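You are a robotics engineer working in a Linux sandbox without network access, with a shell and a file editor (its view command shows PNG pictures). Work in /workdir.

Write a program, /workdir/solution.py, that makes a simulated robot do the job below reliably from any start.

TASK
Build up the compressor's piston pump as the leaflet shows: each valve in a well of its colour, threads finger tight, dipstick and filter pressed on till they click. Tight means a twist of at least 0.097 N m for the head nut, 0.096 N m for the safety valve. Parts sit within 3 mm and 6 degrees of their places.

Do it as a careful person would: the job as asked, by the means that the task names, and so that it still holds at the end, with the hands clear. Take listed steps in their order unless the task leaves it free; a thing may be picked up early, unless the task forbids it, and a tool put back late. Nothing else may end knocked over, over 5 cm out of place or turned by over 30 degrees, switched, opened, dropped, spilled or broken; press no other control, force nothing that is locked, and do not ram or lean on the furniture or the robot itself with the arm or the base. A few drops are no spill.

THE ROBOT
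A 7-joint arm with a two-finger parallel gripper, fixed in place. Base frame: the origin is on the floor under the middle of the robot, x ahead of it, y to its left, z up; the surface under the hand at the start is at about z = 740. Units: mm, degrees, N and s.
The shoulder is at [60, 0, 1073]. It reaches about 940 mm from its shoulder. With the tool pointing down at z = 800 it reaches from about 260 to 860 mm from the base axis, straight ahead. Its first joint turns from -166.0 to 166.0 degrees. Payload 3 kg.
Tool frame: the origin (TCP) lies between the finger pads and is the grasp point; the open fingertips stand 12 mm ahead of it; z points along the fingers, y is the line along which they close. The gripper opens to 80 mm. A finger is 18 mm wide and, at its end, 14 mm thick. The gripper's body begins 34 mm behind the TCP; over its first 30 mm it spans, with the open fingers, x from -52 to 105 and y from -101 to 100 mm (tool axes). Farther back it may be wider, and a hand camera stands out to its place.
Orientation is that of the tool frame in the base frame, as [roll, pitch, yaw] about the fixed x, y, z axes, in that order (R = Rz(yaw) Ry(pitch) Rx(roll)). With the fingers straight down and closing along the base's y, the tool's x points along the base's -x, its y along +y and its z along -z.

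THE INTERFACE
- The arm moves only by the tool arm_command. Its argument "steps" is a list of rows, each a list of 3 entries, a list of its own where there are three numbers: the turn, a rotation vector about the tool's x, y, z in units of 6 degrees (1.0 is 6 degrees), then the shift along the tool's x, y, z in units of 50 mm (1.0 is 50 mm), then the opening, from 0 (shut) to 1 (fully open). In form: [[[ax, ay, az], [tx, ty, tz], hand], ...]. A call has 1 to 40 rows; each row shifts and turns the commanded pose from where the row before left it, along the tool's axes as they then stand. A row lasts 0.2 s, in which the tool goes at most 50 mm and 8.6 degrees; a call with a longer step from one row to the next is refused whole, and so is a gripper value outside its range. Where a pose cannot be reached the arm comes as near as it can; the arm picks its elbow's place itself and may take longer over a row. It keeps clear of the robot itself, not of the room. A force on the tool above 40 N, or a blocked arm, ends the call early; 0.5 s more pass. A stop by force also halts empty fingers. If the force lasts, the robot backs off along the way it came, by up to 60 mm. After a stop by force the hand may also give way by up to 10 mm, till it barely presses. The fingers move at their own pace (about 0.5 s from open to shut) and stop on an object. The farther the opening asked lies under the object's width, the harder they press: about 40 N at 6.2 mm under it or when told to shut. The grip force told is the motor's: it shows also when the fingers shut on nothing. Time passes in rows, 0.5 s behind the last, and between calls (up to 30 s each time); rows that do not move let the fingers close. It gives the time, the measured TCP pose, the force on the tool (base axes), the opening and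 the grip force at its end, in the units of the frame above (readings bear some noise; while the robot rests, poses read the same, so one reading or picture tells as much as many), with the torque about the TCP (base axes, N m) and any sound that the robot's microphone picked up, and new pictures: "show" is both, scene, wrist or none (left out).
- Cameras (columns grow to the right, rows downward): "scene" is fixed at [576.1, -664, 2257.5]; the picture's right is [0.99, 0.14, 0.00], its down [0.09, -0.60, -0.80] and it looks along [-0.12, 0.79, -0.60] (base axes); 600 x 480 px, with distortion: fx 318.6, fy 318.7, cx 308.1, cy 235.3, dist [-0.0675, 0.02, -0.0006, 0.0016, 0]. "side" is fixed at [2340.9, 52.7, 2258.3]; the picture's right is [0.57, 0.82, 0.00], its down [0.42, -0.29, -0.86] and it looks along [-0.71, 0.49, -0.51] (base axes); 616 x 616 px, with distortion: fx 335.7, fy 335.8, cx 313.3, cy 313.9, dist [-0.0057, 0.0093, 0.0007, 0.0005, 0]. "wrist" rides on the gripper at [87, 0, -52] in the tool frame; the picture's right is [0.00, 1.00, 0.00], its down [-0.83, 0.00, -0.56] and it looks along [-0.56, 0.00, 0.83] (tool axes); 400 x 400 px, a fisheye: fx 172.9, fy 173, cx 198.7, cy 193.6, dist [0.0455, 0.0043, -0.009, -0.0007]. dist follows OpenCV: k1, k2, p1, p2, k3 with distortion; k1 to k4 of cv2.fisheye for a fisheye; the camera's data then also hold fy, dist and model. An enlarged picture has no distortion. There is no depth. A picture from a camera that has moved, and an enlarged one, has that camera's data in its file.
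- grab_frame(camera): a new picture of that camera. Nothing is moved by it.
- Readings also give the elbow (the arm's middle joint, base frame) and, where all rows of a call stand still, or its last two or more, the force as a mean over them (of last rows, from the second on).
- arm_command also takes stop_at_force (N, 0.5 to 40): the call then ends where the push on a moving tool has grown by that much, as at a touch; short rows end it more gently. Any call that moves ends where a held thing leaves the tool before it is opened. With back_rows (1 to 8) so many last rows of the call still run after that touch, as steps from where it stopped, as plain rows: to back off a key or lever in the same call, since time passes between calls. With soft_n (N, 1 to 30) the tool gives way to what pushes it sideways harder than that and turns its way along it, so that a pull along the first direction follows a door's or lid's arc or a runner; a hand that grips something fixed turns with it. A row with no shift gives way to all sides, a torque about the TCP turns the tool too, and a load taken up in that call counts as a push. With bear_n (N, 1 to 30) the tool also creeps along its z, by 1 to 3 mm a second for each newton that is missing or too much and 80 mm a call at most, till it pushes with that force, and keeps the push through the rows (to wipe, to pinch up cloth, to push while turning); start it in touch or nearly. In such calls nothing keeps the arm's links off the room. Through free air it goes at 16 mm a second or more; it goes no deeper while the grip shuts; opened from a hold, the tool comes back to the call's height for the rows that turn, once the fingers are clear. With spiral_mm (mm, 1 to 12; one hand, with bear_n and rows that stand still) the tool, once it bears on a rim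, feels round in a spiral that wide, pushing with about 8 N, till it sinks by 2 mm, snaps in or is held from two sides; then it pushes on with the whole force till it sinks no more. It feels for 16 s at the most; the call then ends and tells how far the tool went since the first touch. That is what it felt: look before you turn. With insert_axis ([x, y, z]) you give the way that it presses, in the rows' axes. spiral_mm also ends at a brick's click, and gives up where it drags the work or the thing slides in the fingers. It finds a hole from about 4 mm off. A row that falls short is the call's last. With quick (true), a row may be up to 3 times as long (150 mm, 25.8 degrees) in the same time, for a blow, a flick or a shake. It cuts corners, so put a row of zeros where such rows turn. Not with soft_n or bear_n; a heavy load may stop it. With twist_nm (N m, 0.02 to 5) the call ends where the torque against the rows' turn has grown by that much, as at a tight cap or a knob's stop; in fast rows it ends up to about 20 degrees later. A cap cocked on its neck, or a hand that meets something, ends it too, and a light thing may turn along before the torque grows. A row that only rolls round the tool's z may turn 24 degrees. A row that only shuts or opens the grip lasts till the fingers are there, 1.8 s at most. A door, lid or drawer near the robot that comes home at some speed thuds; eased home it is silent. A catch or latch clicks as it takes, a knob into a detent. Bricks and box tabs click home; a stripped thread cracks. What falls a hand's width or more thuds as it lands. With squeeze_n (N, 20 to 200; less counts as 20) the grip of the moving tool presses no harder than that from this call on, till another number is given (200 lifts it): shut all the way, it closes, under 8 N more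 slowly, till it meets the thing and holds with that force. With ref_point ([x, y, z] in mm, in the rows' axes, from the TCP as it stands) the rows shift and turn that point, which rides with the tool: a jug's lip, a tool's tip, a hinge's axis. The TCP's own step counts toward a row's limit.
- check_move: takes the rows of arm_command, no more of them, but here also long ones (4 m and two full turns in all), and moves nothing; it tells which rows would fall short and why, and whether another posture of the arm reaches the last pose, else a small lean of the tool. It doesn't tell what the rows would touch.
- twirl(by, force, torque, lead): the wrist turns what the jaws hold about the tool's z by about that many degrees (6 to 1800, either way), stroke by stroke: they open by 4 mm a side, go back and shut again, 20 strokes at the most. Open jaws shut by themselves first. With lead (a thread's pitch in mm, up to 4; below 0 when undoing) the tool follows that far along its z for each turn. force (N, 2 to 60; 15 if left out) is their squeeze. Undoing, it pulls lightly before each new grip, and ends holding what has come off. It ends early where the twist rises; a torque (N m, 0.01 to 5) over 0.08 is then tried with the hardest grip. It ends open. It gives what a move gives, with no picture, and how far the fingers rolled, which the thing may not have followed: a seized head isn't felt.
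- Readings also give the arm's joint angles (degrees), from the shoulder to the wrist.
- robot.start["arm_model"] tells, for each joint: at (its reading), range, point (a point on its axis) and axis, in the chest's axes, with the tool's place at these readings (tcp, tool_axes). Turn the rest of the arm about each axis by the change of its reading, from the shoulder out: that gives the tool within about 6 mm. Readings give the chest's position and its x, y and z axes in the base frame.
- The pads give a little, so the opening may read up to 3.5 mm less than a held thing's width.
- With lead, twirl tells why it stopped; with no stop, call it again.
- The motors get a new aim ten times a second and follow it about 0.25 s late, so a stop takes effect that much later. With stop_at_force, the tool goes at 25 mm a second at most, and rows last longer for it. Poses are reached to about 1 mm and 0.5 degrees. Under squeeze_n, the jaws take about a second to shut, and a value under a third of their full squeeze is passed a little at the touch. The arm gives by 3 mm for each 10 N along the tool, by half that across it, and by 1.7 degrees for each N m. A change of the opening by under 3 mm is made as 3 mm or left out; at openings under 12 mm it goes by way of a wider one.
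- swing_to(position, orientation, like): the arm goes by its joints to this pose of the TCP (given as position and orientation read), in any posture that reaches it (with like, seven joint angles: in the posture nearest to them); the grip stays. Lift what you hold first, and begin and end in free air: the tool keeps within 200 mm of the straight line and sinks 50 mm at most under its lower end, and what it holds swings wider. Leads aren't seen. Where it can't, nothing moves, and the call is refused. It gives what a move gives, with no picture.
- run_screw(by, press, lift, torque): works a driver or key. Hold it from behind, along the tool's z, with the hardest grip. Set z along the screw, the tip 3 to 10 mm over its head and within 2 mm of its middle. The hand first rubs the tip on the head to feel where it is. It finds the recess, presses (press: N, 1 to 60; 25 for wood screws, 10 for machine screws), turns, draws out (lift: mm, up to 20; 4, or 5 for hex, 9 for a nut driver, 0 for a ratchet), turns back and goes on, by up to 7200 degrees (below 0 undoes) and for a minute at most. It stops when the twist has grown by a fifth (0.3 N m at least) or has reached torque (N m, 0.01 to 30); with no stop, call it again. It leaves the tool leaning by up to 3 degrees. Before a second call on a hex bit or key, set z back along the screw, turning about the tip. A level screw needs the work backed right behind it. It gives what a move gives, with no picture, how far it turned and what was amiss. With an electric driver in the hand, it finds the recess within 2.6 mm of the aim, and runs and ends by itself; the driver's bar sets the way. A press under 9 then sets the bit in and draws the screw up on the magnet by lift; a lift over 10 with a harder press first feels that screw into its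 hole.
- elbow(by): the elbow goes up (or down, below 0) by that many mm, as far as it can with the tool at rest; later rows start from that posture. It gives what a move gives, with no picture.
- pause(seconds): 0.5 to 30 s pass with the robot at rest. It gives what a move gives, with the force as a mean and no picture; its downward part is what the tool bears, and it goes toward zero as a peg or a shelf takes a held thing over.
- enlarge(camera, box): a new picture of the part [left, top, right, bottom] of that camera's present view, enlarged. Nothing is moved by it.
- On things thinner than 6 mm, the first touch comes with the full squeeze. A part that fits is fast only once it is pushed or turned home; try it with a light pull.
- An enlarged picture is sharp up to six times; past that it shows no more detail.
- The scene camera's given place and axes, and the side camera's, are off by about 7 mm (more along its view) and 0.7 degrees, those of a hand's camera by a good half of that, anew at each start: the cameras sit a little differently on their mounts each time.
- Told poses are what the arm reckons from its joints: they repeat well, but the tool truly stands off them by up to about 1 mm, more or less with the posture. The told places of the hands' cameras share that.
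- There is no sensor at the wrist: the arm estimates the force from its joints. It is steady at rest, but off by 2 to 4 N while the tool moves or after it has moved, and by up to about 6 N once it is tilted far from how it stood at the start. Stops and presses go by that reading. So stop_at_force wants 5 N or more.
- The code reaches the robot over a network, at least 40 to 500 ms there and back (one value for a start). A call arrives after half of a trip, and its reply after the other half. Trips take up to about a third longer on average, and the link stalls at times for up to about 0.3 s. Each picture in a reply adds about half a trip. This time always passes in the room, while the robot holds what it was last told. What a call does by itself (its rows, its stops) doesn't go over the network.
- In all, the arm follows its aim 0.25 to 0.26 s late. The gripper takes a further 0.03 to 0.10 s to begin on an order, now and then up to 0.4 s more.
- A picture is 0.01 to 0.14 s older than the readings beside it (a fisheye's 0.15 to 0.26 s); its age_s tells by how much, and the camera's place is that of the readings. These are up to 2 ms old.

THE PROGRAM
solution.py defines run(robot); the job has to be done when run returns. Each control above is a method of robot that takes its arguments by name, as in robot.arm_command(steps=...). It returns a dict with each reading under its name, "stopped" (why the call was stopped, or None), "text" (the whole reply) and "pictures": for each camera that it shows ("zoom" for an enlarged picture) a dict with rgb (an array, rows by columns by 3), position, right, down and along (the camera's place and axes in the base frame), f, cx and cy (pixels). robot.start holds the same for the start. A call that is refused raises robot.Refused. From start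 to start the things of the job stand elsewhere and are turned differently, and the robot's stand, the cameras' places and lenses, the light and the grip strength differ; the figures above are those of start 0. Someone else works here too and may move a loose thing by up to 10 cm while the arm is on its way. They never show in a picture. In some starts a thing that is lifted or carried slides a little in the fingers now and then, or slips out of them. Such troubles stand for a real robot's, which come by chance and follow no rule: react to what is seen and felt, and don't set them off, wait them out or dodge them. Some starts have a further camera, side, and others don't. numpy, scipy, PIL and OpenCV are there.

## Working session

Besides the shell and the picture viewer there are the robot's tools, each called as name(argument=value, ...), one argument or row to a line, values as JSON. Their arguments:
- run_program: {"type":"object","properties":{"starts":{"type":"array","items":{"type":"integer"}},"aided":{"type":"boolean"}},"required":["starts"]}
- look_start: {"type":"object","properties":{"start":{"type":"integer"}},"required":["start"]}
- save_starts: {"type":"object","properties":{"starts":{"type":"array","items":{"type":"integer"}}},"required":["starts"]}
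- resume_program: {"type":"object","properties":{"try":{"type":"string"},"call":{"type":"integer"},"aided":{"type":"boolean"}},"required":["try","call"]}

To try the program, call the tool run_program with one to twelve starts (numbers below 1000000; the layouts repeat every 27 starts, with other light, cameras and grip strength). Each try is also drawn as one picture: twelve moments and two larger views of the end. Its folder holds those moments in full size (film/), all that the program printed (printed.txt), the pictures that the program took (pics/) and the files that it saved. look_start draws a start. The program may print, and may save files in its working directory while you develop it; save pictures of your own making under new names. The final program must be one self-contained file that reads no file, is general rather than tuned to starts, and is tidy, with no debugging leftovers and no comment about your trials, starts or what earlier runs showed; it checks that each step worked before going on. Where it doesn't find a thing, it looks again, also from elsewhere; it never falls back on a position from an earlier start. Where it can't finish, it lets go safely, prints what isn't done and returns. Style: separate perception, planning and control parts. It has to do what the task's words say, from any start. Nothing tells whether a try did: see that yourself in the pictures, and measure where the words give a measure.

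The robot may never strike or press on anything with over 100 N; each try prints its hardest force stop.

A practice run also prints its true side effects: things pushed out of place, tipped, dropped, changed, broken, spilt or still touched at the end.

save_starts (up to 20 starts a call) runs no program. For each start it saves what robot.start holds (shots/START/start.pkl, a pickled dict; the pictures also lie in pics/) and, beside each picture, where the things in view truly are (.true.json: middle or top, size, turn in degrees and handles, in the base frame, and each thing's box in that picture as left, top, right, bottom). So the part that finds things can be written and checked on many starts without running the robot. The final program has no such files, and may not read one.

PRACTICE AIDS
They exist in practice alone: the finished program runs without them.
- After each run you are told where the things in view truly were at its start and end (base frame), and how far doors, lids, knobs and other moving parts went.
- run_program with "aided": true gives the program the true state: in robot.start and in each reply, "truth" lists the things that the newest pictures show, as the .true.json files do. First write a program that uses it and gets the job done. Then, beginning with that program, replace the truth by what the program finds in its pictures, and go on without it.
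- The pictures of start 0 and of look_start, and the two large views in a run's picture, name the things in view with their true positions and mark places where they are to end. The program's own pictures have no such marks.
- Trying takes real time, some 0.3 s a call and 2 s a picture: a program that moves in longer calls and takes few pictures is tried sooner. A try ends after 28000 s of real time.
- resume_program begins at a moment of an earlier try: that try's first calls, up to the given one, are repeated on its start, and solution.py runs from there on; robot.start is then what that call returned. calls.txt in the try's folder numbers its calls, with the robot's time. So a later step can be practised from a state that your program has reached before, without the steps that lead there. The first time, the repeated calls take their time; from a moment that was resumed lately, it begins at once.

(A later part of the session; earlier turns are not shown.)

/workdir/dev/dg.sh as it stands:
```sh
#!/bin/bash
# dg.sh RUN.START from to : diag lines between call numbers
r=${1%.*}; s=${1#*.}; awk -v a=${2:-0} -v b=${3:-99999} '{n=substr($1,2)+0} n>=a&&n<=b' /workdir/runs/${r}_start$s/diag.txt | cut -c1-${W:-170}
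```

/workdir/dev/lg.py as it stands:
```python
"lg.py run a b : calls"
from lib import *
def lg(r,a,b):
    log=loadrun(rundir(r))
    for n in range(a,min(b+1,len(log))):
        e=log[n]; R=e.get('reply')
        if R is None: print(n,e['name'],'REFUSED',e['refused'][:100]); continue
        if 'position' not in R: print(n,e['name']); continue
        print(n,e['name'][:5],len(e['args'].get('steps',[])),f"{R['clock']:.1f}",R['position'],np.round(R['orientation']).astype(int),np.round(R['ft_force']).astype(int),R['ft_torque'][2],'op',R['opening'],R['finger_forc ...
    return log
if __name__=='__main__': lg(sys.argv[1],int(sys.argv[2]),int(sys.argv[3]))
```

```bash
cd /workdir && sed -n 260,523p src/e_planning.py
```

```text
    drops = np.maximum((hold @ kind.shape.skin(3) @ ups.T).min(0) - lowest, 0)
    tilts = np.degrees(np.arccos(np.clip(ups @ hold.R[:, 2], -1, 1)))
    rests = np.array([look.resting.tilt for look in kind.looks])
    goal = rests.max() if kind.lies else 0
    results = goal if kind.lies else rests[np.abs(tilts[:, None] + 15 - rests).argmin(1)]
    costs = np.abs(results - goal) / 3 + np.abs(tilts - results) / 6 + drops / 2 + np.abs(leans) / 20
    best = np.argmin(costs)
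    return costs[best], leans[best], drops[best]


def rests_so(kind, pose, level):
    """Whether a part that is let go in this pose will stay as it is."""
    return (Body(kind.shape, pose).bottom < level + 7
            and any(abs(look.resting.tilt - pose.tilt) < 4 for look in kind.looks))


class Planner:
    """Chooses poses of the hand that are in reach and clear of everything in the scene."""

    AMPLE = 12.0  # more room round the hand than this is no better
    BEST = 6 * AMPLE ** 0.5
    HEADROOM = 18.0  # what is carried keeps this far over other things

    def __init__(self, kinematics, scene):
        self.kinematics, self.scene = kinematics, scene

    def rate(self, tool, opening, part=None, least=1.2):
        """How good a pose of the hand is, or None where it will not do."""
        skin = hand_skin(opening)
        points = tool @ skin
        if np.min(points[:, 2] - np.where(skin[:, 2] > -7, -1, 2.5)) < self.scene.level:
            return None
        room = self.scene.room(points, self.AMPLE, part)
        angles = self.kinematics.posture(tool) if room >= least else None
        if angles is None or self.kinematics.ascent(tool) is None:
            return None
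        points = self.kinematics.wrist_skin(angles)
        wrist_room = min(self.scene.room(points, 2 * self.AMPLE, part),
                         points[:, 2].min() - self.scene.level)
        if wrist_room < 3:
            return None
        return 6 * np.sqrt(np.clip(room, 0.01, wrist_room / 2)) - (abs(twist_of(tool) - EASY_TWIST) / 90) ** 3

    def ways(self, part, choices):
        """The grasps that come from above, each with its cost and the part in the turns that suit it."""
        pose, period = part.pose, part.kind.period
        if period == ROUND:
            is_lying = abs(pose.R[2, 2]) < 0.94
            side = np.cross(Z, pose.R[:, 2]) if is_lying else self.scene.pump.pose.R[:, 1]
            pose, period = pose @ Pose.level((0, 0, 0), bearing(side @ pose.R) - 90), 180 * is_lying
        guises = [Body(part.shape, guise) for guise in alike(pose, period)]
        verticals, found = np.array([guise.pose.R[2] for guise in guises]), []
        for grasp in choices:
            ups = verticals @ turn(grasp.skew * Z) @ grasp.pose.R
            suits = (ups[:, 2] < -0.4) & (np.abs(ups[:, 1]) < (0.15 if grasp.skew else 0.4))
            if suits.any():
                lean = np.degrees(np.arccos(min(1.0, -ups[suits, 2].mean())))
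                roll = np.degrees(np.arcsin(np.abs(ups[suits, 1]).mean()))
                found.append((grasp.cost + lean / 4 + roll / 2, grasp, list(itertools.compress(guises, suits))))
        return found

    def taking(self, part, grasp, guises):
        """The rating of the best of these turns of a part for a grasp, and that one."""
        def rate(guise):
            tool = grasp.at(guise)
            if part.room(tool @ hand_skin(grasp.opening), 2) < 0.5:
                return None
            return self.rate(tool, grasp.opening, part)
        return best_of((rate(guise), guise) for guise in guises)

    def stroke(self, step, seat):
        """Where the hand begins its strokes on a screwed part, and how far it can roll in each."""
        grasp = step.fitting[0]
        tools = [seat @ Pose(grasp.pose.p + SCREW_LIFT * Z, fingers_down(-angle))
                 for angle in range(0, 360, 10)]
        ratings = np.array([self.rate(tool, grasp.width + 2 * step.gap, least=0.2) or 0 for tool in tools])
        return best_of((rating + span / 30 if rating > 0 else None, (tool, span))
                       for first, tool in enumerate(tools) for span in (60, 120, 180, 240)
                       for rating in [np.roll(ratings, -first)[:span // 10 + 1].min()])[1]

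    def seating(self, step, seat, part, width, hold):
        """The rating of the best of the poses that a part so held may have in its seat, and that one."""
        poses = alike(seat, 360 if step.kind.period == 360 else 6 if step.gap < 3 else 15)
        if step.finish == "screw" and hold.R[2, 2] < -0.999:
            stroke = self.stroke(step, seat)
            poses = [Pose(seat.p, turn((stroke[0] @ hold).yaw * Z))] if stroke else poses
        return best_of((self.rate(pose @ Pose(step.rest * Z) @ hold.inverse(), width + 2 * step.gap, part, 0.2),
                        pose) for pose in poses)

    def fitting(self, part, step, seat):
        """The best plan to take a part from where it is straight to its seat, or None."""
        best, plan = -np.inf, None
        for cost, grasp, guises in sorted(self.ways(part, step.fitting), key=lambda way: way[0]):
            taken, guise = self.taking(part, grasp, guises) if best < self.BEST - cost else (None, None)
            if taken is not None and best < taken - cost:
                seated, target = self.seating(step, seat, part, grasp.width, grasp.hold(guise))
                if seated is not None and best < min(taken, seated + 6) - cost:
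                    best, plan = min(taken, seated + 6) - cost, Plan(grasp, guise.pose, target)
        return plan

    def moving(self, part, step):
        """The best plan to take a part so that it can be put down in a better way, or None."""
        ways = [(cost + release(part.kind, grasp.hold(guises[0]), grasp.opening)[0], grasp, guises)
                for cost, grasp, guises in self.ways(part, step.spare)]
        best, plan = -np.inf, None
        for cost, grasp, guises in sorted(ways, key=lambda way: way[0]):
            taken, guise = self.taking(part, grasp, guises) if best < self.BEST - cost else (None, None)
            if taken is not None and best < taken - cost:
                best, plan = taken - cost, Plan(grasp, guise.pose)
        return plan

    def placing(self, part, hold, opening, step, seat):
        """A pose on bare bench for a part so held, if possible one from which it can be fitted."""
        _, lean, drop = release(part.kind, hold, opening)
        spots = np.array([polar_pose(angle, radius, self.scene.level).p
                          for angle in range(-60, 121, 3) for radius in range(470, 701, 25)])
        room = Relief(self.scene, part).room(spots) - 0.6 * part.shape.radius
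        merits = (np.minimum(room, 60) + np.minimum(self.scene.pump.distance(spots + 60 * Z), 130) / 3
                  - apart(spots, part.middle) / 20 - 1000 * (room < 10))
        fallback = None
        for _ in range(16):
            spot = spots[np.argmax(merits)]
            merits[apart(spots, spot) < 45] -= 300
            rated = []
            for azimuth, lift in itertools.product(range(0, 360, 30), (0, 15) if drop > 10 else (0,)):
                body = Body(part.shape, Pose(axes=fingers_down(azimuth) @ turn(lean * Y)) @ hold)
                body.pose = body.pose.shifted(spot + (drop + lift) * Z - (*body.middle[:2], body.bottom))
                if self.scene.room(body.pose @ body.shape.skin(8), 10, part) >= 10:
                    rating = self.rate(body.pose @ hold.inverse(), opening, part, 6)
                    rated += [(rating - lift / 5, body)] if rating else []
            for _, body in sorted(rated, key=lambda pair: -pair[0])[:2]:
                fallback = fallback or body.pose
                if not rests_so(part.kind, body.pose, self.scene.level) or self.fitting(
                        Thing(part.shape, body.pose, part.kind), step, seat):
                    return body.pose
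        return fallback

    def dragging(self, part):
        """Where the fingertips can bear on a part and the shift that draws it clear, or None."""
        scene, relief, skin = self.scene, Relief(self.scene, part), part.pose @ part.shape.skin(6)
        least, shifts = min(scene.room(skin, 1, part), 0) - 2, []
        for shift in (length * heading(angle) for angle in range(0, 360, 20) for length in (40, 80)):
            rooms = [scene.room(skin + share * shift, 70, part) for share in (0.2, 0.4, 0.7, 1)]
            end = part.middle + shift
            if min(rooms) > least and relief.room(end[None])[0] > 0:
                shifts.append((np.mean(rooms) - max(0, abs(radius_of(end) - 580) - 120) / 4, shift))
        tops = skin[~part.hides(skin + 0.5 * Z, part.middle + 5000 * Z)]
        tops, touches = tops[np.argsort(apart(tops, part.middle))][::1 + len(tops) // 12], []
        for top, azimuth, lean, aside in itertools.product(
                tops, range(0, 360, 30), (0, -15, -22, -30, -45, 20), (0, 6)):
            axes = scene.pump.pose.R @ fingers_down(azimuth) @ turn(lean * Y)
            tool = Pose(top, axes) @ Pose((aside, 0, -FINGERTIP))
            while part.room(tool @ hand_skin(2), 1) < 0.5:
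                tool = tool.shifted(2 * Z)
            touches.append((abs(lean) / 5 + aside / 3 + apart(top, part.middle) / 4, tool))
        best, way = -np.inf, None
        for cost, tool in sorted(touches, key=lambda touch: touch[0]):
            rating = best < self.BEST - cost and self.rate(tool, 2, part)
            for _, shift in sorted(shifts, key=lambda pair: -pair[0])[:6] if rating else ():
                if best < rating - cost and self.rate(tool.shifted(shift), 2, part, 3):
                    best, way = rating - cost, (tool, shift)
        return way

    def awkward(self, steps):
        """The parts, each with its step, that could not go straight to their seats in their turn."""
        scene = copy.copy(self.scene)
        scene.loose, scene.fitted = list(scene.loose), list(scene.fitted)
        ahead, found = Planner(self.kinematics, scene), []
        for step in steps:
            seat = scene.pump.pose @ Pose(step.seat)
            parts = scene.of_kind(step.kind)
            part = next((part for part in parts if ahead.fitting(part, step, seat)), None)
            if parts and part is None:
                part = parts[0]
                found.append((part, step))
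            scene.loose = [other for other in scene.loose if other is not part]
            scene.fitted.append(Thing(step.kind.shape, seat, step.kind))
        return found

    def carrying(self, start, goal, part, hold, width):
        """A way for the hand and what it holds, or None.

        It keeps low up to some point, and from there on high enough for the rest. Of such ways it
        is the one on which a part that slips out would come to the least harm.
        """
        skin = np.vstack([hand_skin(width), hold @ part.shape.skin(4)])
        outline = hold @ part.shape.skin(np.inf)
        tight, wide = Relief(self.scene, part), Relief(self.scene, part, 10)

        def harm(way):
            points = np.array([tool @ outline for tool in way])
            risks = np.clip(1 - tight.room(points.reshape(-1, 3)) / 70, 0, 1).reshape(len(way), -1).mean(1)
            middles = points.mean(1)
            lengths = np.linalg.norm(np.diff(middles, axis=0), axis=1)
            return lengths @ ((middles[:, 2] - self.scene.level) * (1 + 4 * risks))[1:]

        def climb(tool, height):
            heights = np.linspace(tool.p[2], height, 2 + int(abs(height - tool.p[2]) / 20))
            return [Pose((*tool.p[:2], z), tool.R) for z in heights[1:-1]]

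        def by_way_of(stop, heights_of):
            low, high = poses_between(start, stop), poses_between(stop, goal)
            heights = heights_of(low + high)
            if None in heights:
                return None
            heights = minimum_filter1d(maximum_filter1d(heights, 7), 5)
            rest = np.maximum.accumulate(heights[len(low):][::-1])[::-1]
            low = [Pose((*tool.p[:2], z), tool.R) for tool, z in zip(low, heights)]
            high = [Pose((*tool.p[:2], z), tool.R) for tool, z in zip(high, rest)]
            return [start, *climb(start, heights[0]), *low, *climb(low[-1], rest[0]), *high]

        def roughly(route):
            return [tool.p[2] + wide.depth(tool @ outline) + self.HEADROOM for tool in route]

        def exactly(route):
            return [self.lowest(tool, skin, wide if k else tight) for k, tool in enumerate(route)]

        spots = goal.p + dots(range(-315, 316, 45), range(-315, 316, 45), 0)
        spots = spots[tight.room(spots + goal.R @ outline.mean(0)) > 35]
        stops = [Pose(spot, goal.R) for spot in (goal.p, start.p, *spots)]
        stops.sort(key=lambda stop: harm(by_way_of(stop, roughly)))
        ways = filter(None, (by_way_of(stop, exactly) for stop in stops[:8] + [goal]))
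        return min(ways, key=harm, default=None)

    def lowest(self, tool, skin, relief):
        """The least height at which the tool and the wrist are clear and in reach here, or None."""
        tool = tool.shifted((relief.depth(tool @ skin) + self.HEADROOM) * Z)
        for _ in range(6):
            angles = self.kinematics.posture(tool)
            lift = 25 if angles is None else relief.depth(self.kinematics.wrist_skin(angles)) + self.HEADROOM
            if lift < 1:
                return tool.p[2]
            tool = tool.shifted(lift * Z)
        return None

    def viewpoint(self, target, mount, twist=0.0):
        """A pose, high up, from which the hand camera looks down on a point of the bench."""
        rated = []
        for azimuth in bearing(target - SHOULDER) + np.arange(-90, 181, 45):
            for lean in (34, 24, 12, 0, -12):
                axes = fingers_down(azimuth) @ turn(lean * Y)
                along, offset = axes @ mount.R[:, 2], axes @ mount.p
                distance = max(390, (ALOFT + offset[2] - target[2]) / -along[2])
                tool = Pose(target - distance * along - offset, axes)
                if radius_of(tool.p) <= ALOFT_RADIUS:
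                    rated.append((lean - abs(wrap(twist_of(tool) - twist)) / 12, tool))
        rated.sort(key=lambda pair: -pair[0])
        return next((tool for _, tool in rated if self.rate(tool, FULL_OPENING, least=10)), None)

    def closeups(self, thing):
        """Up to two poses from which the hand camera sees a thing well, each from another side."""
        points = thing.middle + (thing.corners() - thing.middle) * (1, 1, 0) + 4 * Z
        others, rated = self.scene.bodies(thing), []
        angle, radius = bearing(thing.middle - SHOULDER), radius_of(thing.middle)
        for twist, height, lean in itertools.product(range(0, 360, 30), (80, 130, 190), (0, 22, -15)):
            tool = polar_pose(angle, radius, thing.middle[2], twist, lean) @ Pose(-height * Z)
            rating = self.rate(tool, FULL_OPENING, least=10)
            if rating:
                hidden = np.any([body.hides(points, tool @ CAMERA[0].pose.p) for body in others], axis=0)
                rated.append((rating - 30 * hidden.mean() - height / 30 - abs(lean) / 3, tool))
        first = best_of(rated)[1]
        second = best_of((rating + min(tool.angle_to(first), 90) / 5, tool)
                         for rating, tool in rated if tool.angle_to(first) > 45)[1]
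        return [tool for tool in (first, second) if tool]
```

```bash
cd /workdir && W=170 dev/dg.sh 043.13 0 555 | grep -v "way\|carried\|doubt\|held\|seen" | grep -n -i "plate\|drag\|!!\|lost" | head -70
```

```text
9:[79 110s] moving valve plate r 809 lean 6 [-38.   0.   8.] w 56 roll 4 skew 0 rake 0 floor 1.5 cpu 12
10:[83 129s]    !! take Missing('it is not where it was')
11:[83 129s]    lost at [389. 739. 746.] pump frame [-145.   99. -107.]
12:[97 157s]   stray valve plate 0.75 [319.3 787.1 745.9] tilt 0 ('true', [321.0, 786.0, 745.0], 0)
14:[97 157s] STEP valve plate 18 calls
27:[138 326s]    !! carry Lost('injected')
28:[139 327s]    lost at [267. 612. 877.] pump frame [-142.  -77.   24.]
39:[182 418s]    !! carry Lost('injected')
40:[183 420s]    lost at [338. 430. 813.] pump frame [  36. -157.  -40.]
49:[223 493s] moving valve plate r 829 None cpu 30
50:[223 493s] DRAG (array([-1.14, -4.35, 20.13]), np.float64(22.000000000000085), array([-6.95, 39.39,  0.  ])) cpu 3
51:[231 543s]     dragged [([-1.0, -2.0, -1.0], 'stopped in row 12: the force on the tool passed its limit at'), ([-1.0, -3.0, 4.0], ''), ([-1.0, -1.0, 4.0], 'stopped in row
52:[231 543s]    lost at [314. 815. 746.] pump frame [-252.  100. -107.]
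53:[245 570s]   stray valve plate 0.69 [319.8 795.3 745.9] tilt 0 ('true', [322.0, 794.0, 745.0], 0)
55:[245 570s] moving valve plate r 837 None cpu 46
56:[245 570s] DRAG (array([-2.19, -2.21, 20.59]), np.float64(15.00000000000017), array([ 75.18, -27.36,   0.  ])) cpu 5
57:[253 622s]     dragged [([1.0, -2.0, 2.0], 'stopped in row 14: the force on the tool changed by as much '), ([2.0, -1.0, 3.0], ''), ([0.0, -1.0, 2.0], 'stopped in row 7: 
58:[253 622s]    lost at [372. 776. 746.] pump frame [-183.  113. -107.]
59:[267 648s]   stray valve plate 0.73 [321.9 795.5 745.9] tilt 0 ('true', [324.0, 794.0, 745.0], 0)
61:[267 648s] moving valve plate r 838 None cpu 36
62:[267 648s] DRAG (array([-2.19, -2.21, 20.59]), np.float64(15.00000000000017), array([ 75.18, -27.36,   0.  ])) cpu 3
63:[275 700s]     dragged [([-1.0, -3.0, 0.0], 'stopped in row 13: the force on the tool passed its limit at'), ([-1.0, -3.0, 4.0], ''), ([-1.0, -1.0, 1.0], 'stopped in row 
64:[275 700s]    lost at [375. 776. 746.] pump frame [-182.  115. -107.]
65:[289 727s]   stray valve plate 0.71 [323.7 795.8 745.9] tilt 0 ('true', [326.0, 795.0, 745.0], 0)
67:[289 727s] moving valve plate r 838 None cpu 36
68:[289 727s] DRAG (array([ 0.82, -3.  , 20.59]), np.float64(15.00000000000017), array([ 37.59, -13.68,   0.  ])) cpu 4
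69:[297 779s]     dragged [([-1.0, -1.0, 1.0], 'stopped in row 14: the force on the tool changed by as much '), ([-1.0, -3.0, 6.0], ''), ([-3.0, 0.0, 5.0], '')]
70:[297 779s]    lost at [350. 786. 746.] pump frame [-206.  105. -107.]
71:[311 806s]   stray valve plate 0.75 [358.9 784.  745.9] tilt 0 ('true', [361.0, 783.0, 745.0], 0)
73:[311 806s] moving valve plate r 839 None cpu 33
74:[311 806s] DRAG (array([-0.79, -3.  , 20.59]), np.float64(15.00000000000017), array([-37.59,  13.68,   0.  ])) cpu 3
75:[319 860s]     dragged [([0.0, -2.0, 1.0], 'stopped in row 15: the force on the tool changed by as much '), ([-1.0, -5.0, 6.0], ''), ([2.0, -1.0, 5.0], '')]
76:[319 860s]    lost at [333. 794. 746.] pump frame [-224.   98. -107.]
77:[333 886s]   stray valve plate 0.71 [323.1 798.5 745.9] tilt 0 ('true', [325.0, 797.0, 745.0], 0)
79:[333 886s] moving valve plate r 841 None cpu 33
80:[333 886s] DRAG (array([-0.79, -3.  , 20.59]), np.float64(15.00000000000017), array([ 37.59, -13.68,   0.  ])) cpu 3
81:[341 938s]     dragged [([-1.0, -1.0, 2.0], 'stopped in row 14: the force on the tool changed by as much '), ([-0.0, 0.0, 5.0], ''), ([-1.0, -3.0, 5.0], '')]
82:[341 938s]    lost at [349. 789. 746.] pump frame [-209.  106. -107.]
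83:[355 965s]   stray valve plate 0.74 [350.3 788.5 745.9] tilt 0 ('true', [352.0, 787.0, 745.0], 0)
85:[355 965s] moving valve plate r 840 None cpu 31
86:[355 965s] DRAG (array([-0.79, -3.  , 20.59]), np.float64(15.00000000000017), array([-37.59,  13.68,   0.  ])) cpu 3
87:[363 1018s]     dragged [([-2.0, -2.0, 2.0], 'stopped in row 14: the force on the tool changed by as much '), ([-2.0, -3.0, 6.0], ''), ([4.0, -1.0, 7.0], '')]
88:[363 1018s]    lost at [324. 798. 746.] pump frame [-233.   95. -107.]
89:[377 1045s]   stray valve plate 0.67 [329.8 796.2 746.8] tilt 0 ('true', [332.0, 795.0, 745.0], 0)
91:[377 1045s] moving valve plate r 841 None cpu 31
92:[377 1045s] DRAG (array([-0.8 , -2.98, 20.59]), np.float64(15.00000000000017), array([ 37.59, -13.68,   0.  ])) cpu 3
93:[385 1098s]     dragged [([-1.0, -2.0, 2.0], 'stopped in row 14: the force on the tool changed by as much '), ([1.0, -2.0, 5.0], ''), ([-3.0, 1.0, 7.0], '')]
94:[385 1098s]    lost at [356. 787. 747.] pump frame [-202.  109. -106.]
95:[399 1124s]   stray valve plate 0.78 [355.6 787.2 745.9] tilt 0 ('true', [358.0, 786.0, 745.0], 0)
97:[399 1124s] moving valve plate r 841 None cpu 31
98:[399 1124s] DRAG (array([-0.79, -3.  , 20.59]), np.float64(15.00000000000017), array([-37.59,  13.68,   0.  ])) cpu 3
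99:[407 1178s]     dragged [([-1.0, -1.0, 1.0], 'stopped in row 15: the force on the tool changed by as much '), ([-2.0, -2.0, 5.0], ''), ([3.0, -3.0, 7.0], '')]
100:[407 1178s]    lost at [329. 797. 746.] pump frame [-228.   98. -107.]
101:[421 1204s]   stray valve plate 0.69 [335.8 795.8 745.9] tilt 0 ('true', [338.0, 795.0, 745.0], 0)
103:[421 1204s] moving valve plate r 842 None cpu 33
104:[421 1204s] DRAG (array([-0.79, -3.  , 20.59]), np.float64(15.00000000000017), array([-37.59,  13.68,   0.  ])) cpu 3
105:[429 1257s]     dragged [([-2.0, -1.0, 2.0], 'stopped in row 13: the force on the tool passed its limit at'), ([-2.0, -2.0, 6.0], ''), ([2.0, -3.0, 7.0], '')]
106:[429 1257s]    lost at [309. 805. 746.] pump frame [-248.   90. -107.]
107:[443 1283s]   stray valve plate 0.71 [314.  804.9 745.9] tilt 0 ('true', [316.0, 804.0, 745.0], 0)
109:[443 1283s] moving valve plate r 844 None cpu 33
110:[443 1283s] DRAG (array([-0.79, -3.  , 20.59]), np.float64(15.00000000000017), array([ 37.59, -13.68,   0.  ])) cpu 3
111:[451 1336s]     dragged [([-0.0, -1.0, 1.0], 'stopped in row 13: the force on the tool passed its limit at'), ([-1.0, -2.0, 6.0], ''), ([-4.0, -0.0, 8.0], '')]
112:[451 1336s]    lost at [340. 795. 746.] pump frame [-219.  104. -107.]
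113:[465 1362s]   stray valve plate 0.70 [338.4 795.2 745.9] tilt 0 ('true', [341.0, 794.0, 745.0], 0)
115:[465 1362s] moving valve plate r 843 None cpu 31
116:[465 1362s] DRAG (array([-0.79, -3.  , 20.59]), np.float64(15.00000000000017), array([-37.59,  13.68,   0.  ])) cpu 3
117:[473 1414s]     dragged [([-1.0, -2.0, -0.0], 'stopped in row 14: the force on the tool changed by as much '), ([-1.0, -1.0, 4.0], ''), ([2.0, -1.0, 7.0], '')]
118:[473 1414s]    lost at [312. 805. 746.] pump frame [-246.   91. -107.]
119:[488 1442s]   stray valve plate 0.71 [317.7 803.6 745.9] tilt 0 ('true', [320.0, 803.0, 745.0], 0)
121:[488 1442s] moving valve plate r 844 None cpu 32
```

```bash
cd /workdir && python dev/lg.py 043.13 223 232; python dev/lg.py 043.13 268 276; python dev/lg.py 043.13 290 298;  W=170 dev/dg.sh 043.10 0 600 | grep -v "way\|carried\|doubt\|held\|seen" | sed -n 28,62p
```

```text
223 enlarge
224 arm_c 7 525.6 [498.7, 494.5, 1035.4] [179 -86 152] [-1 -3  0] -0.01 op 23.7 0.1  
225 arm_c 3 527.2 [498.7, 494.5, 1035.3] [179 -86 152] [-1 -3  0] -0.01 op 1.3 0.1  
226 swing 0 530.3 [278.9, 664.5, 1035.5] [ 180   22 -105] [-1 -1  0] 0.04 op 1.3 0.0  
227 arm_c 11 533.4 [319.8, 782.9, 785.7] [-180   22 -105] [ 0 -2  2] 0.18 op 1.3 0.0  
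228 arm_c 15 536.5 [320.0, 783.5, 765.9] [-180   22 -105] [-1 -2 -1] 0.02 op 1.3 0.1  stopped in row 12: the force on the tool passed it
229 arm_c 5 538.3 [320.1, 783.5, 765.4] [-180   22 -105] [-1 -3  4] 0.04 op 1.3 0.0  
230 arm_c 15 541.0 [315.7, 804.3, 765.3] [-180   22 -105] [-1 -1  4] -0.05 op 1.3 0.0  stopped in row 9: the force on the tool changed by
231 arm_c 5 542.8 [316.7, 805.2, 795.4] [-180   22 -105] [-1 -1  1] -0.01 op 1.3 0.0  
232 arm_c 11 545.8 [273.0, 667.5, 1035.1] [-180   22 -105] [-2  0  2] -0.05 op 1.3 0.1  
268 arm_c 10 681.6 [278.4, 665.5, 1035.6] [-160  -10   10] [-2 -3  0] 0.09 op 80.0 0.1  
269 arm_c 3 683.4 [278.4, 665.6, 1035.4] [-160  -10   10] [-2 -3  0] 0.09 op 2.1 0.0  
270 swing 0 688.0 [277.9, 665.6, 1035.0] [ 180   15 -135] [-1 -1  2] 0.16 op 2.1 0.0  
271 arm_c 11 691.0 [320.8, 792.6, 786.5] [-180   15 -135] [-2  0  1] 0.14 op 2.1 0.1  
272 arm_c 15 694.3 [320.7, 792.6, 764.8] [ 180   15 -134] [-1 -3  0] 0.16 op 2.1 0.0  stopped in row 13: the force on the tool passed it
273 arm_c 5 696.1 [320.6, 793.2, 764.8] [ 180   15 -134] [-1 -3  4] 0.18 op 2.1 0.1  
274 arm_c 28 698.2 [330.4, 789.1, 764.8] [ 180   15 -134] [-1 -1  1] 0.14 op 2.1 0.0  stopped in row 6: the force on the tool changed by
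275 arm_c 5 700.0 [331.3, 789.5, 794.6] [ 180   15 -134] [-1 -2  1] 0.05 op 2.1 0.1  
276 arm_c 11 703.0 [287.9, 662.0, 1034.8] [ 180   15 -135] [ 0 -1  2] 0.16 op 2.1 0.0  
290 arm_c 10 759.9 [279.8, 665.2, 1035.4] [-161  -11   10] [ 0 -3  2] 0.12 op 79.6 0.0  
291 arm_c 3 761.7 [279.9, 665.2, 1035.4] [-161  -11   10] [ 0 -3  2] 0.12 op 2.9 0.0  
292 swing 0 764.6 [281.6, 664.3, 1035.1] [-180   15  -75] [-1 -1  0] 0.01 op 2.9 0.0  
293 arm_c 11 767.7 [323.8, 791.3, 786.1] [180  15 -75] [ 0 -1 -2] 0.14 op 2.9 0.0  
294 arm_c 15 771.2 [323.8, 792.3, 764.8] [180  15 -75] [-1 -1  1] 0.2 op 2.7 0.0  stopped in row 14: the force on the tool changed b
295 arm_c 5 773.0 [323.9, 792.7, 764.7] [180  15 -75] [-1 -3  6] 0.21 op 2.7 0.1  
296 arm_c 15 776.8 [359.2, 780.3, 764.9] [180  15 -74] [-3  0  5] 0.2 op 2.5 0.1  
297 arm_c 5 778.6 [360.1, 778.4, 790.9] [180  15 -75] [ 0 -1  0] -0.04 op 2.9 0.0  
298 arm_c 11 781.7 [311.2, 652.1, 1034.7] [180  15 -75] [ 0 -4  2] 0.16 op 2.9 0.1  
[169 251s] moving dipstick r 675 lean 99 [0. 0. 2.] w 20 roll 0 skew 0 rake 0 floor 2.0 cpu 0
[169 251s] DIPSTICK MOVE r 675 lean 99 [0. 0. 2.] w 20 roll 0 skew 0 rake 0 floor 2.0 cpu 0
[177 267s]     took ag 0.73 off [ 0.  -0.2  0. ] op 18.8
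[182 278s]     set down [-42. 638. 751.] tilt 95
[182 278s] DIPSTICK direct r 646 lean 90 [ 0.  0. 22.] w 14 roll 0 skew 0 rake 0 floor 1.5 cpu 1
[190 292s]     took ag 0.67 off [0.1 1.2 1.6] op 12.9
[199 315s]     in at [-0.2  0.1  1.4  0.2 -0.4  0.7]
[205 321s]     press clicked=1.0 depth=9.0
[208 324s]     inspect off=[-0.55 -0.71 -0.73  0.58] agreement=0.75
[208 324s] STEP dipstick 64 calls
[208 324s] VALVE PLATE direct r 729 lean 0 [ 0.  0. 14.] w 56 roll 0 skew 0 rake 0 floor 1.5 cpu 0
[213 337s]    lost at [208. 714. 745.] pump frame [-257.   51. -107.]
[219 343s]   stray valve plate 0.00 [374.7 775.9 745.3] tilt 0 ('true', [243.0, 751.0, 745.0], 0)
[226 359s]   stray valve plate 0.73 [242.8 751.7 745.3] tilt 0 ('true', [243.0, 751.0, 745.0], 0)
[226 359s] searched; lacks [] cpu 6
[226 359s] VALVE PLATE direct r 774 lean 0 [ 0.  0. 14.] w 56 roll 0 skew 0 rake 0 floor 1.5 cpu 0
[234 377s]     took ag 0.88 off [-0.3  0.3  0. ] op 55.8
[235 384s] INJECT valve plate row 23 height 192
[235 384s]    !! carry Lost('injected')
[236 385s]    lost at [354. 494. 932.] pump frame [ 1. -0. 80.]
[250 407s]   stray valve plate 0.11 [388.3 550.8 897.7] tilt 166 ('true', [416.0, 645.0, 745.0], 180)
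[258 424s]   stray valve plate 0.13 [389.5 521.2 855.9] tilt 170 ('true', [416.0, 645.0, 745.0], 180)
[266 442s]   stray valve plate 0.14 [400.7 528.4 853.9] tilt 158 ('true', [416.0, 645.0, 745.0], 180)
[278 464s]   stray valve plate 0.13 [391.1 557.  902.2] tilt 174 ('true', [416.0, 645.0, 745.0], 180)
[286 482s]   stray valve plate 0.22 [412.4 569.2 855.1] tilt 166 ('true', [416.0, 645.0, 745.0], 180)
[291 490s]   stray valve plate 0.09 [ 16.2 449.  745.3] tilt 180 ('true', [416.0, 645.0, 745.0], 180)
[299 507s]   stray valve plate 0.71 [416.2 645.5 745.3] tilt 180 ('true', [416.0, 645.0, 745.0], 180)
[299 507s] searched; lacks [] cpu 36
[299 507s] moving valve plate r 737 None cpu 27
[299 507s] DRAG (array([-17.98,  24.01,  19.  ]), np.float64(3.415094596448398e-06), array([-30.64, -25.71,   0.  ])) cpu 7
[307 557s]     dragged [([0.0, 0.0, -0.0], 'stopped in row 13: the force on the tool passed its limit at'), ([-3.0, -4.0, 11.0], ''), ([-0.0, -1.0, 1.0], 'stopped in row 
[307 557s]    lost at [395. 627. 745.] pump frame [ -64.  122. -107.]
[320 581s]   stray valve plate 0.77 [412.1 642.5 745.3] tilt 180 ('true', [412.0, 642.0, 745.0], 180)
[320 581s] searched; lacks [] cpu 6
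[320 581s] moving valve plate r 733 None cpu 31
```

View /workdir/runs/043_start13/film.png

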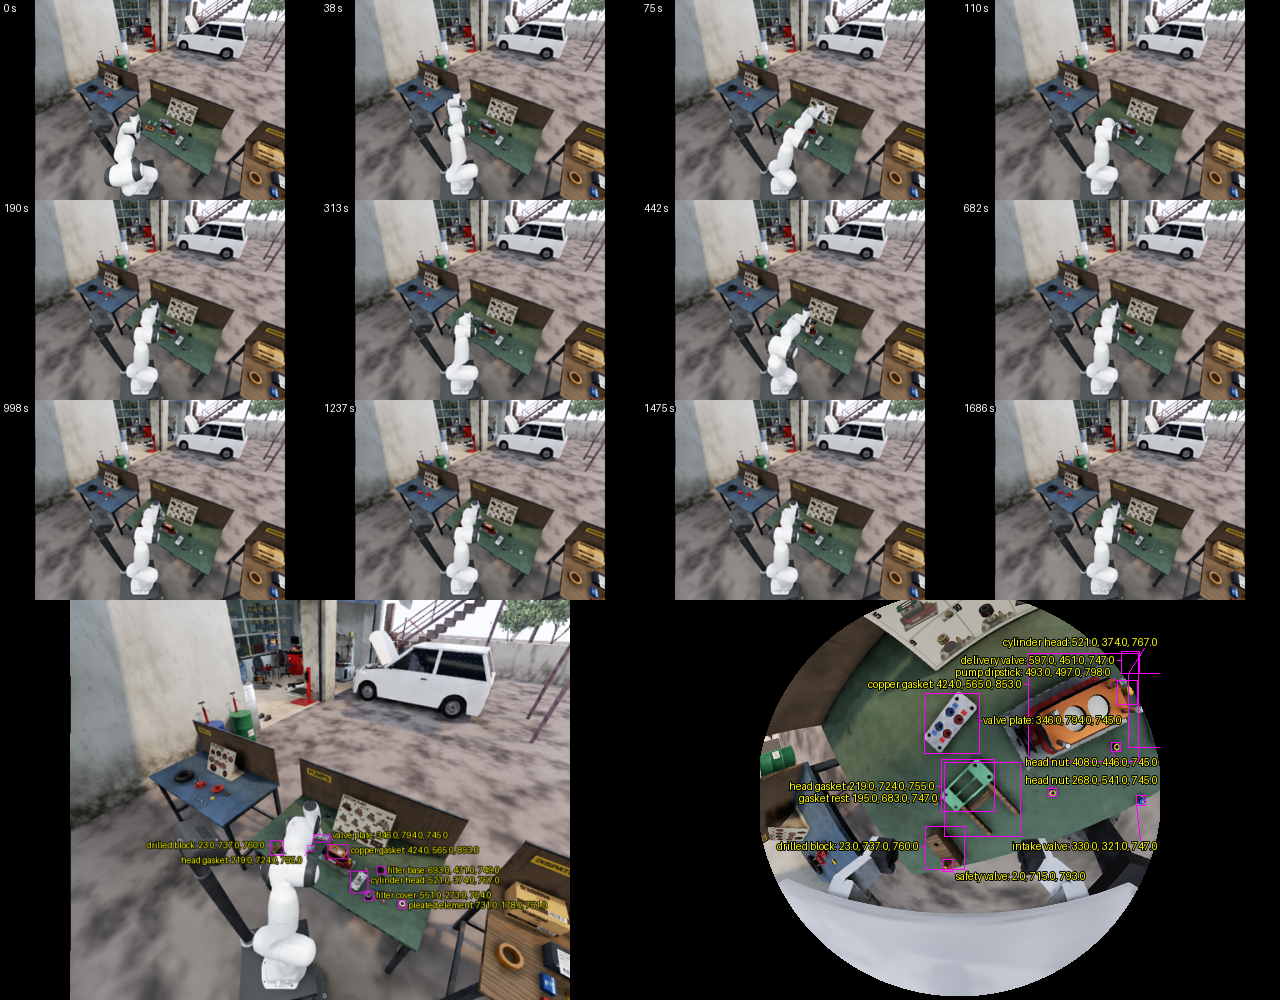

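```bash
cd /workdir && F='way\|carried\|doubt\|held\|seen'; echo 24; W=150 dev/dg.sh 043.24 0 600 | grep -v "$F" | awk '/INJECT dipstick/{p=1} p' | head -24; echo 14;  W=170 dev/dg.sh 043.14 0 1100 | grep -v "way\|carried\|doubt\|seen" | awk '/INJECT safety/{p=1} p' | head -40
```

```text
24
[248 361s] INJECT dipstick row 12 height 55
[248 361s]    !! carry Lost('injected')
[249 363s]    lost at [633.  51. 795.] pump frame [  62. -117.  -57.]
[264 384s]   stray dipstick 0.72 [657.3  92.1 750.6] tilt 95 ('true', [657.0, 91.0, 750.0], 95)
[264 384s] searched; lacks [] cpu 6
[264 384s] moving dipstick r 604 None cpu 0
[264 384s] DRAG (array([-4.32, -6.87, 21.52]), np.float64(22.000000000000085), array([-13.89, -78.78,   0.  ])) cpu 6
[272 414s]     dragged [([1.0, -2.0, -1.0], 'stopped in row 12: the force on the tool changed by as much '), ([-0.0, -2.0, 5.0], ''), ([1.0, 0.0, 0.0]
[272 414s]    lost at [648.  37. 751.] pump frame [  82. -117. -102.]
[288 437s]   stray dipstick 0.71 [657.6  91.3 750.6] tilt 95 ('true', [658.0, 90.0, 750.0], 95)
[288 437s] searched; lacks [] cpu 6
[288 437s] moving dipstick r 604 None cpu 0
[288 437s] DRAG (array([-4.3 , -6.88, 21.52]), np.float64(22.000000000000085), array([-13.89, -78.78,   0.  ])) cpu 6
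[296 468s]     dragged [([2.0, -1.0, -0.0], 'stopped in row 14: the force on the tool changed by as much '), ([1.0, -0.0, 7.0], ''), ([1.0, 0.0, 1.0],
[296 468s]    lost at [648.  36. 751.] pump frame [  83. -117. -102.]
[312 490s]   stray dipstick 0.73 [658.7  88.8 750.6] tilt 95 ('true', [659.0, 88.0, 750.0], 95)
[312 490s] searched; lacks [] cpu 6
[312 490s] moving dipstick r 605 None cpu 0
[312 490s] DRAG (array([-3.37, -2.59, 23.22]), np.float64(22.000000000000085), array([-13.89, -78.78,   0.  ])) cpu 5
[320 519s]     dragged [([1.0, 0.0, 0.0], 'stopped in row 13: the force on the tool changed by as much '), ([-0.0, -1.0, 5.0], ''), ([2.0, -1.0, 0.0],
[320 519s]    lost at [649.  34. 751.] pump frame [  85. -118. -102.]
[335 541s]   stray dipstick 0.71 [659.   88.6 750.6] tilt 95 ('true', [659.0, 87.0, 750.0], 95)
[335 541s] searched; lacks [] cpu 5
[335 541s] moving dipstick r 605 None cpu 0
14
[780 1726s] INJECT safety valve row 46 height 207
[780 1726s]    !! carry Lost('injected')
[781 1727s]    lost at [499. 176. 947.] pump frame [24. -1. 95.]
[788 1735s]   stray safety valve 0.14 [508.1 139.9 920.9] tilt 0 ('true', [521.0, 193.0, 899.0], 90)
[792 1735s]   stray safety valve 0.15 [508.1 139.8 920.9] tilt 0 ('true', [521.0, 193.0, 899.0], 90)
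[801 1754s]   block [534. 627. 760.] -79 []
[801 1754s]   stray safety valve 0.62 [520.6 193.4 900.4] tilt 90 ('true', [521.0, 193.0, 899.0], 90)
[801 1754s] searched; lacks [] cpu 9
[801 1754s] moving safety valve r 512 None cpu 1
[801 1754s] DRAG (array([-2.08,  0.15, 22.56]), np.float64(2.9575586779628793e-06), array([80.,  0.,  0.])) cpu 7
[809 1783s]     dragged [([0.0, -0.0, 0.0], 'stopped in row 14: the force on the tool changed by as much '), ([0.0, 0.0, 8.0], ''), ([0.0, -2.0, -2.0], '')]
[809 1783s]    lost at [577. 193. 900.] pump frame [ 6. 77. 48.]
[824 1806s]   block [534. 627. 760.] -79 []
[824 1806s]   stray safety valve 0.65 [714.7 158.9 748.6] tilt 90 ('true', [715.0, 160.0, 748.0], 90)
[824 1806s] searched; lacks [] cpu 6
[824 1806s] moving safety valve r 654 None cpu 1
[824 1806s] DRAG (array([ -9.9 , -14.35,  21.29]), np.float64(3.194528460426227e-06), array([-61.28, -51.42,   0.  ])) cpu 8
[832 1840s]     dragged [([1.0, 1.0, 1.0], 'stopped in row 13: the force on the tool changed by as much '), ([1.0, 2.0, 6.0], ''), ([2.0, 1.0, 8.0], '')]
[832 1840s]    lost at [672. 123. 749.] pump frame [  77.  172. -104.]
[847 1863s]   block [534. 627. 760.] -79 []
[847 1863s]   stray safety valve 0.66 [655.2 110.6 749.5] tilt 90 ('true', [656.0, 111.0, 748.0], 90)
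[847 1863s] searched; lacks [] cpu 6
[847 1863s] SAFETY VALVE direct r 586 lean 81 [ 0.  0. 21.] w 17 roll 0 skew -30 rake 0 floor 1.5 cpu 1
[855 1881s]       held [ 6.4 -0.1 -0.1 -0.2  0.3 29.5] 0.89 lag [-0.3  0.3  0.3] F [ 1. -0.  0.] 
[855 1881s]     took ag 0.89 off [0.  0.  0.2] op 18.4
[855 1881s]    !! carry OutOfReach('a pose is out of reach')
[860 1893s]     set down [611. -11. 749.] tilt 90
[860 1893s] SAFETY VALVE direct r 551 lean 90 [ 0.  0. 21.] w 17 roll 0 skew -30 rake 0 floor 1.5 cpu 1
[868 1907s]       held [ 4.3 -0.   0.2  0.1 -0.4 30.5] 0.83 lag [0.8 0.5 0.6] F [ 1. -2. -0.] 
[868 1907s]     took ag 0.83 off [-0.1 -0.2  0.4] op 18.0
[870 1915s]     host off=[0.29 0.52 0.5 ] agreement=0.54
[872 1920s]    !! look_at_held Trouble('it cannot be made out between the fingers')
[877 1935s]     set down [619. -19. 749.] tilt 90
[877 1935s] SAFETY VALVE direct r 559 lean 90 [ 0.  0. 21.] w 17 roll 0 skew -30 rake 0 floor 1.5 cpu 0
[885 1949s]       held [ 4.4 -0.1 -0.8  0.1  0.2 29.5] 0.86 lag [-0.9  0.1 -0.8] F [ 1. -1. -0.] 
[885 1949s]     took ag 0.86 off [ 0.1  0.2 -0. ] op 18.0
[887 1957s]     host off=[0.23 0.2  0.76] agreement=0.53
[889 1961s]    !! look_at_held Trouble('it cannot be made out between the fingers')
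[894 1976s]     set down [619. -19. 749.] tilt 90
[894 1976s] SAFETY VALVE direct r 559 lean 90 [ 0.  0. 21.] w 17 roll 0 skew 30 rake 0 floor 1.5 cpu 0
```

```bash
cd /workdir && F='way\|carried\|doubt\|held\|seen'; echo 26; W=150 dev/dg.sh 043.26 0 1300 | grep -v "$F" | awk '/INJECT safety/{p=1} p' | head -40; echo 3;  W=170 dev/dg.sh 043.3 0 1100 | grep -v "way\|carried\|doubt\|seen" | awk '/INJECT copper/{p=1} p' | head -30
```

```text
26
[787 1810s] INJECT safety valve row 42 height 209
[787 1810s]    !! carry Lost('injected')
[788 1812s]    lost at [376. 490. 949.] pump frame [18. 13. 96.]
[793 1818s]   stray safety valve 0.11 [380.4 450.8 952.5] tilt 0 ('true', [358.0, 472.0, 864.0], 0)
[794 1818s]   stray safety valve 0.11 [387.1 445.1 908.2] tilt 90 ('true', [358.0, 472.0, 864.0], 0)
[795 1818s]   stray safety valve 0.10 [389.  444.4 908.2] tilt 90 ('true', [358.0, 472.0, 864.0], 0)
[796 1818s]   stray safety valve 0.11 [389.1 444.4 908.2] tilt 90 ('true', [358.0, 472.0, 864.0], 0)
[797 1818s]   stray safety valve 0.10 [380.3 450.8 952.5] tilt 0 ('true', [358.0, 472.0, 864.0], 0)
[799 1818s]   stray safety valve 0.13 [387.2 445.5 908.2] tilt 90 ('true', [358.0, 472.0, 864.0], 0)
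[807 1839s]   stray safety valve 0.05 [392.5 430.5 908.2] tilt 90 ('true', [358.0, 472.0, 864.0], 0)
[814 1853s]   stray safety valve 0.12 [383.  440.5 897.5] tilt 137 ('true', [358.0, 472.0, 864.0], 0)
[817 1857s]   stray safety valve 0.13 [391.  446.5 921.5] tilt 0 ('true', [358.0, 472.0, 864.0], 0)
[818 1857s]   stray safety valve 0.13 [390.5 446.6 921.5] tilt 0 ('true', [358.0, 472.0, 864.0], 0)
[819 1857s]   stray safety valve 0.12 [390.6 446.6 921.5] tilt 0 ('true', [358.0, 472.0, 864.0], 0)
[820 1857s]   stray safety valve 0.13 [390.6 446.5 921.5] tilt 0 ('true', [358.0, 472.0, 864.0], 0)
[821 1857s]   stray safety valve 0.12 [390.7 446.5 921.5] tilt 0 ('true', [358.0, 472.0, 864.0], 0)
[822 1857s]   stray safety valve 0.06 [343.7 531.5 921.5] tilt 0 ('true', [330.0, 500.0, 864.0], 0)
[823 1857s]   stray safety valve 0.14 [403.5 459.  921.5] tilt 0 ('true', [376.0, 490.0, 864.0], 0)
[824 1857s]   stray safety valve 0.14 [395.1 464.8 952.5] tilt 0 ('true', [376.0, 490.0, 864.0], 0)
[832 1879s]   stray safety valve 0.10 [384.1 439.1 897.8] tilt 129 ('true', [358.0, 472.0, 864.0], 0)
[839 1886s]   stray safety valve 0.11 [431.4 417.9 749.2] tilt 90 ('true', [376.0, 490.0, 864.0], 0)
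[840 1886s]   stray safety valve 0.09 [420.7 420.2 793.5] tilt 0 ('true', [358.0, 472.0, 864.0], 0)
[848 1907s]   block [102. 852. 761.] -29 []
[848 1907s]   stray safety valve 0.60 [501.4 630.5 754.6] tilt 64 ('true', [501.0, 632.0, 754.0], 65)
[848 1907s] searched; lacks [] cpu 24
[848 1907s] moving safety valve r 754 None cpu 0
[848 1907s] DRAG None cpu 13
[848 1907s]    !! fit Missing('the hand cannot get at it')
[848 1907s]    lost at [501. 631. 755.] pump frame [  7. 201. -98.]
[864 1949s]   block [102. 852. 761.] -29 []
[864 1949s]   stray safety valve 0.62 [501.2 630.3 754.7] tilt 65 ('true', [501.0, 632.0, 754.0], 65)
[864 1949s] searched; lacks [] cpu 7
[864 1949s] moving safety valve r 754 None cpu 0
[864 1949s] DRAG None cpu 14
[864 1949s]    !! fit Missing('the hand cannot get at it')
[864 1949s]    lost at [501. 630. 755.] pump frame [  7. 200. -98.]
[880 1992s]   stray safety valve 0.62 [501.3 630.2 755.4] tilt 65 ('true', [501.0, 632.0, 754.0], 65)
[888 2011s]   stray safety valve 0.61 [501.2 630.4 754.8] tilt 65 ('true', [501.0, 632.0, 754.0], 65)
[904 2039s]   stray safety valve 0.61 [501.3 630.1 755. ] tilt 65 ('true', [501.0, 632.0, 754.0], 65)
[912 2058s]   stray safety valve 0.62 [501.2 630.1 755.2] tilt 65 ('true', [501.0, 632.0, 754.0], 65)
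3
[104 144s] INJECT copper gasket row 12 height 41
[104 144s]    !! carry Lost('injected')
[105 146s]    lost at [288. 342. 781.] pump frame [ -40. -154.  -72.]
[118 169s]   stray copper gasket 0.79 [255.6 376.9 746.9] tilt 12 ('true', [255.0, 377.0, 746.0], 11)
[118 169s] searched; lacks [] cpu 6
[118 169s] COPPER GASKET direct r 425 lean 33 [0. 0. 0.] w 56 roll 0 skew 0 rake 0 floor 0.0 cpu 0
[126 191s]    !! take Missing('the fingers did not get it')
[127 192s]    lost at [255. 378. 764.] pump frame [ -88. -152.  -88.]
[141 217s]   stray copper gasket 0.79 [255.3 376.9 746.8] tilt 12 ('true', [255.0, 377.0, 746.0], 11)
[141 217s] searched; lacks [] cpu 7
[141 217s] COPPER GASKET direct r 425 lean 33 [0. 0. 0.] w 56 roll 0 skew 0 rake 0 floor 0.0 cpu 0
[149 239s]    !! take Missing('the fingers did not get it')
[150 241s]    lost at [255. 377. 764.] pump frame [ -88. -152.  -89.]
[164 266s]   stray copper gasket 0.79 [255.5 376.9 746.9] tilt 12 ('true', [255.0, 377.0, 746.0], 11)
[164 266s] searched; lacks [] cpu 7
[164 266s] COPPER GASKET direct r 425 lean 33 [0. 0. 0.] w 56 roll 0 skew 0 rake 0 floor 0.0 cpu 0
[172 288s]    !! take Missing('the fingers did not get it')
[173 290s]    lost at [256. 378. 764.] pump frame [ -88. -151.  -89.]
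[186 313s]   stray copper gasket 0.79 [255.4 377.  746.8] tilt 12 ('true', [255.0, 377.0, 746.0], 11)
[186 313s] searched; lacks [] cpu 6
[186 313s] COPPER GASKET direct r 425 lean 33 [0. 0. 0.] w 56 roll 0 skew 0 rake 0 floor 0.0 cpu 0
[194 335s]    !! take Missing('the fingers did not get it')
[195 336s]    lost at [255. 378. 764.] pump frame [ -89. -151.  -89.]
[209 362s]   stray copper gasket 0.79 [255.3 377.  747.1] tilt 12 ('true', [255.0, 377.0, 746.0], 11)
[217 382s]   stray copper gasket 0.79 [255.4 376.9 747.1] tilt 12 ('true', [255.0, 377.0, 746.0], 11)
[225 402s]   stray copper gasket 0.79 [255.2 377.  746.8] tilt 12 ('true', [255.0, 377.0, 746.0], 11)
[237 425s]   stray copper gasket 0.79 [255.3 376.9 746.8] tilt 12 ('true', [255.0, 377.0, 746.0], 11)
[245 445s]   stray copper gasket 0.79 [255.4 376.9 747.1] tilt 12 ('true', [255.0, 377.0, 746.0], 11)
[261 478s]   stray copper gasket 0.79 [255.4 376.9 747. ] tilt 12 ('true', [255.0, 377.0, 746.0], 11)
[269 498s]   stray copper gasket 0.79 [255.4 377.  747.1] tilt 12 ('true', [255.0, 377.0, 746.0], 11)
```

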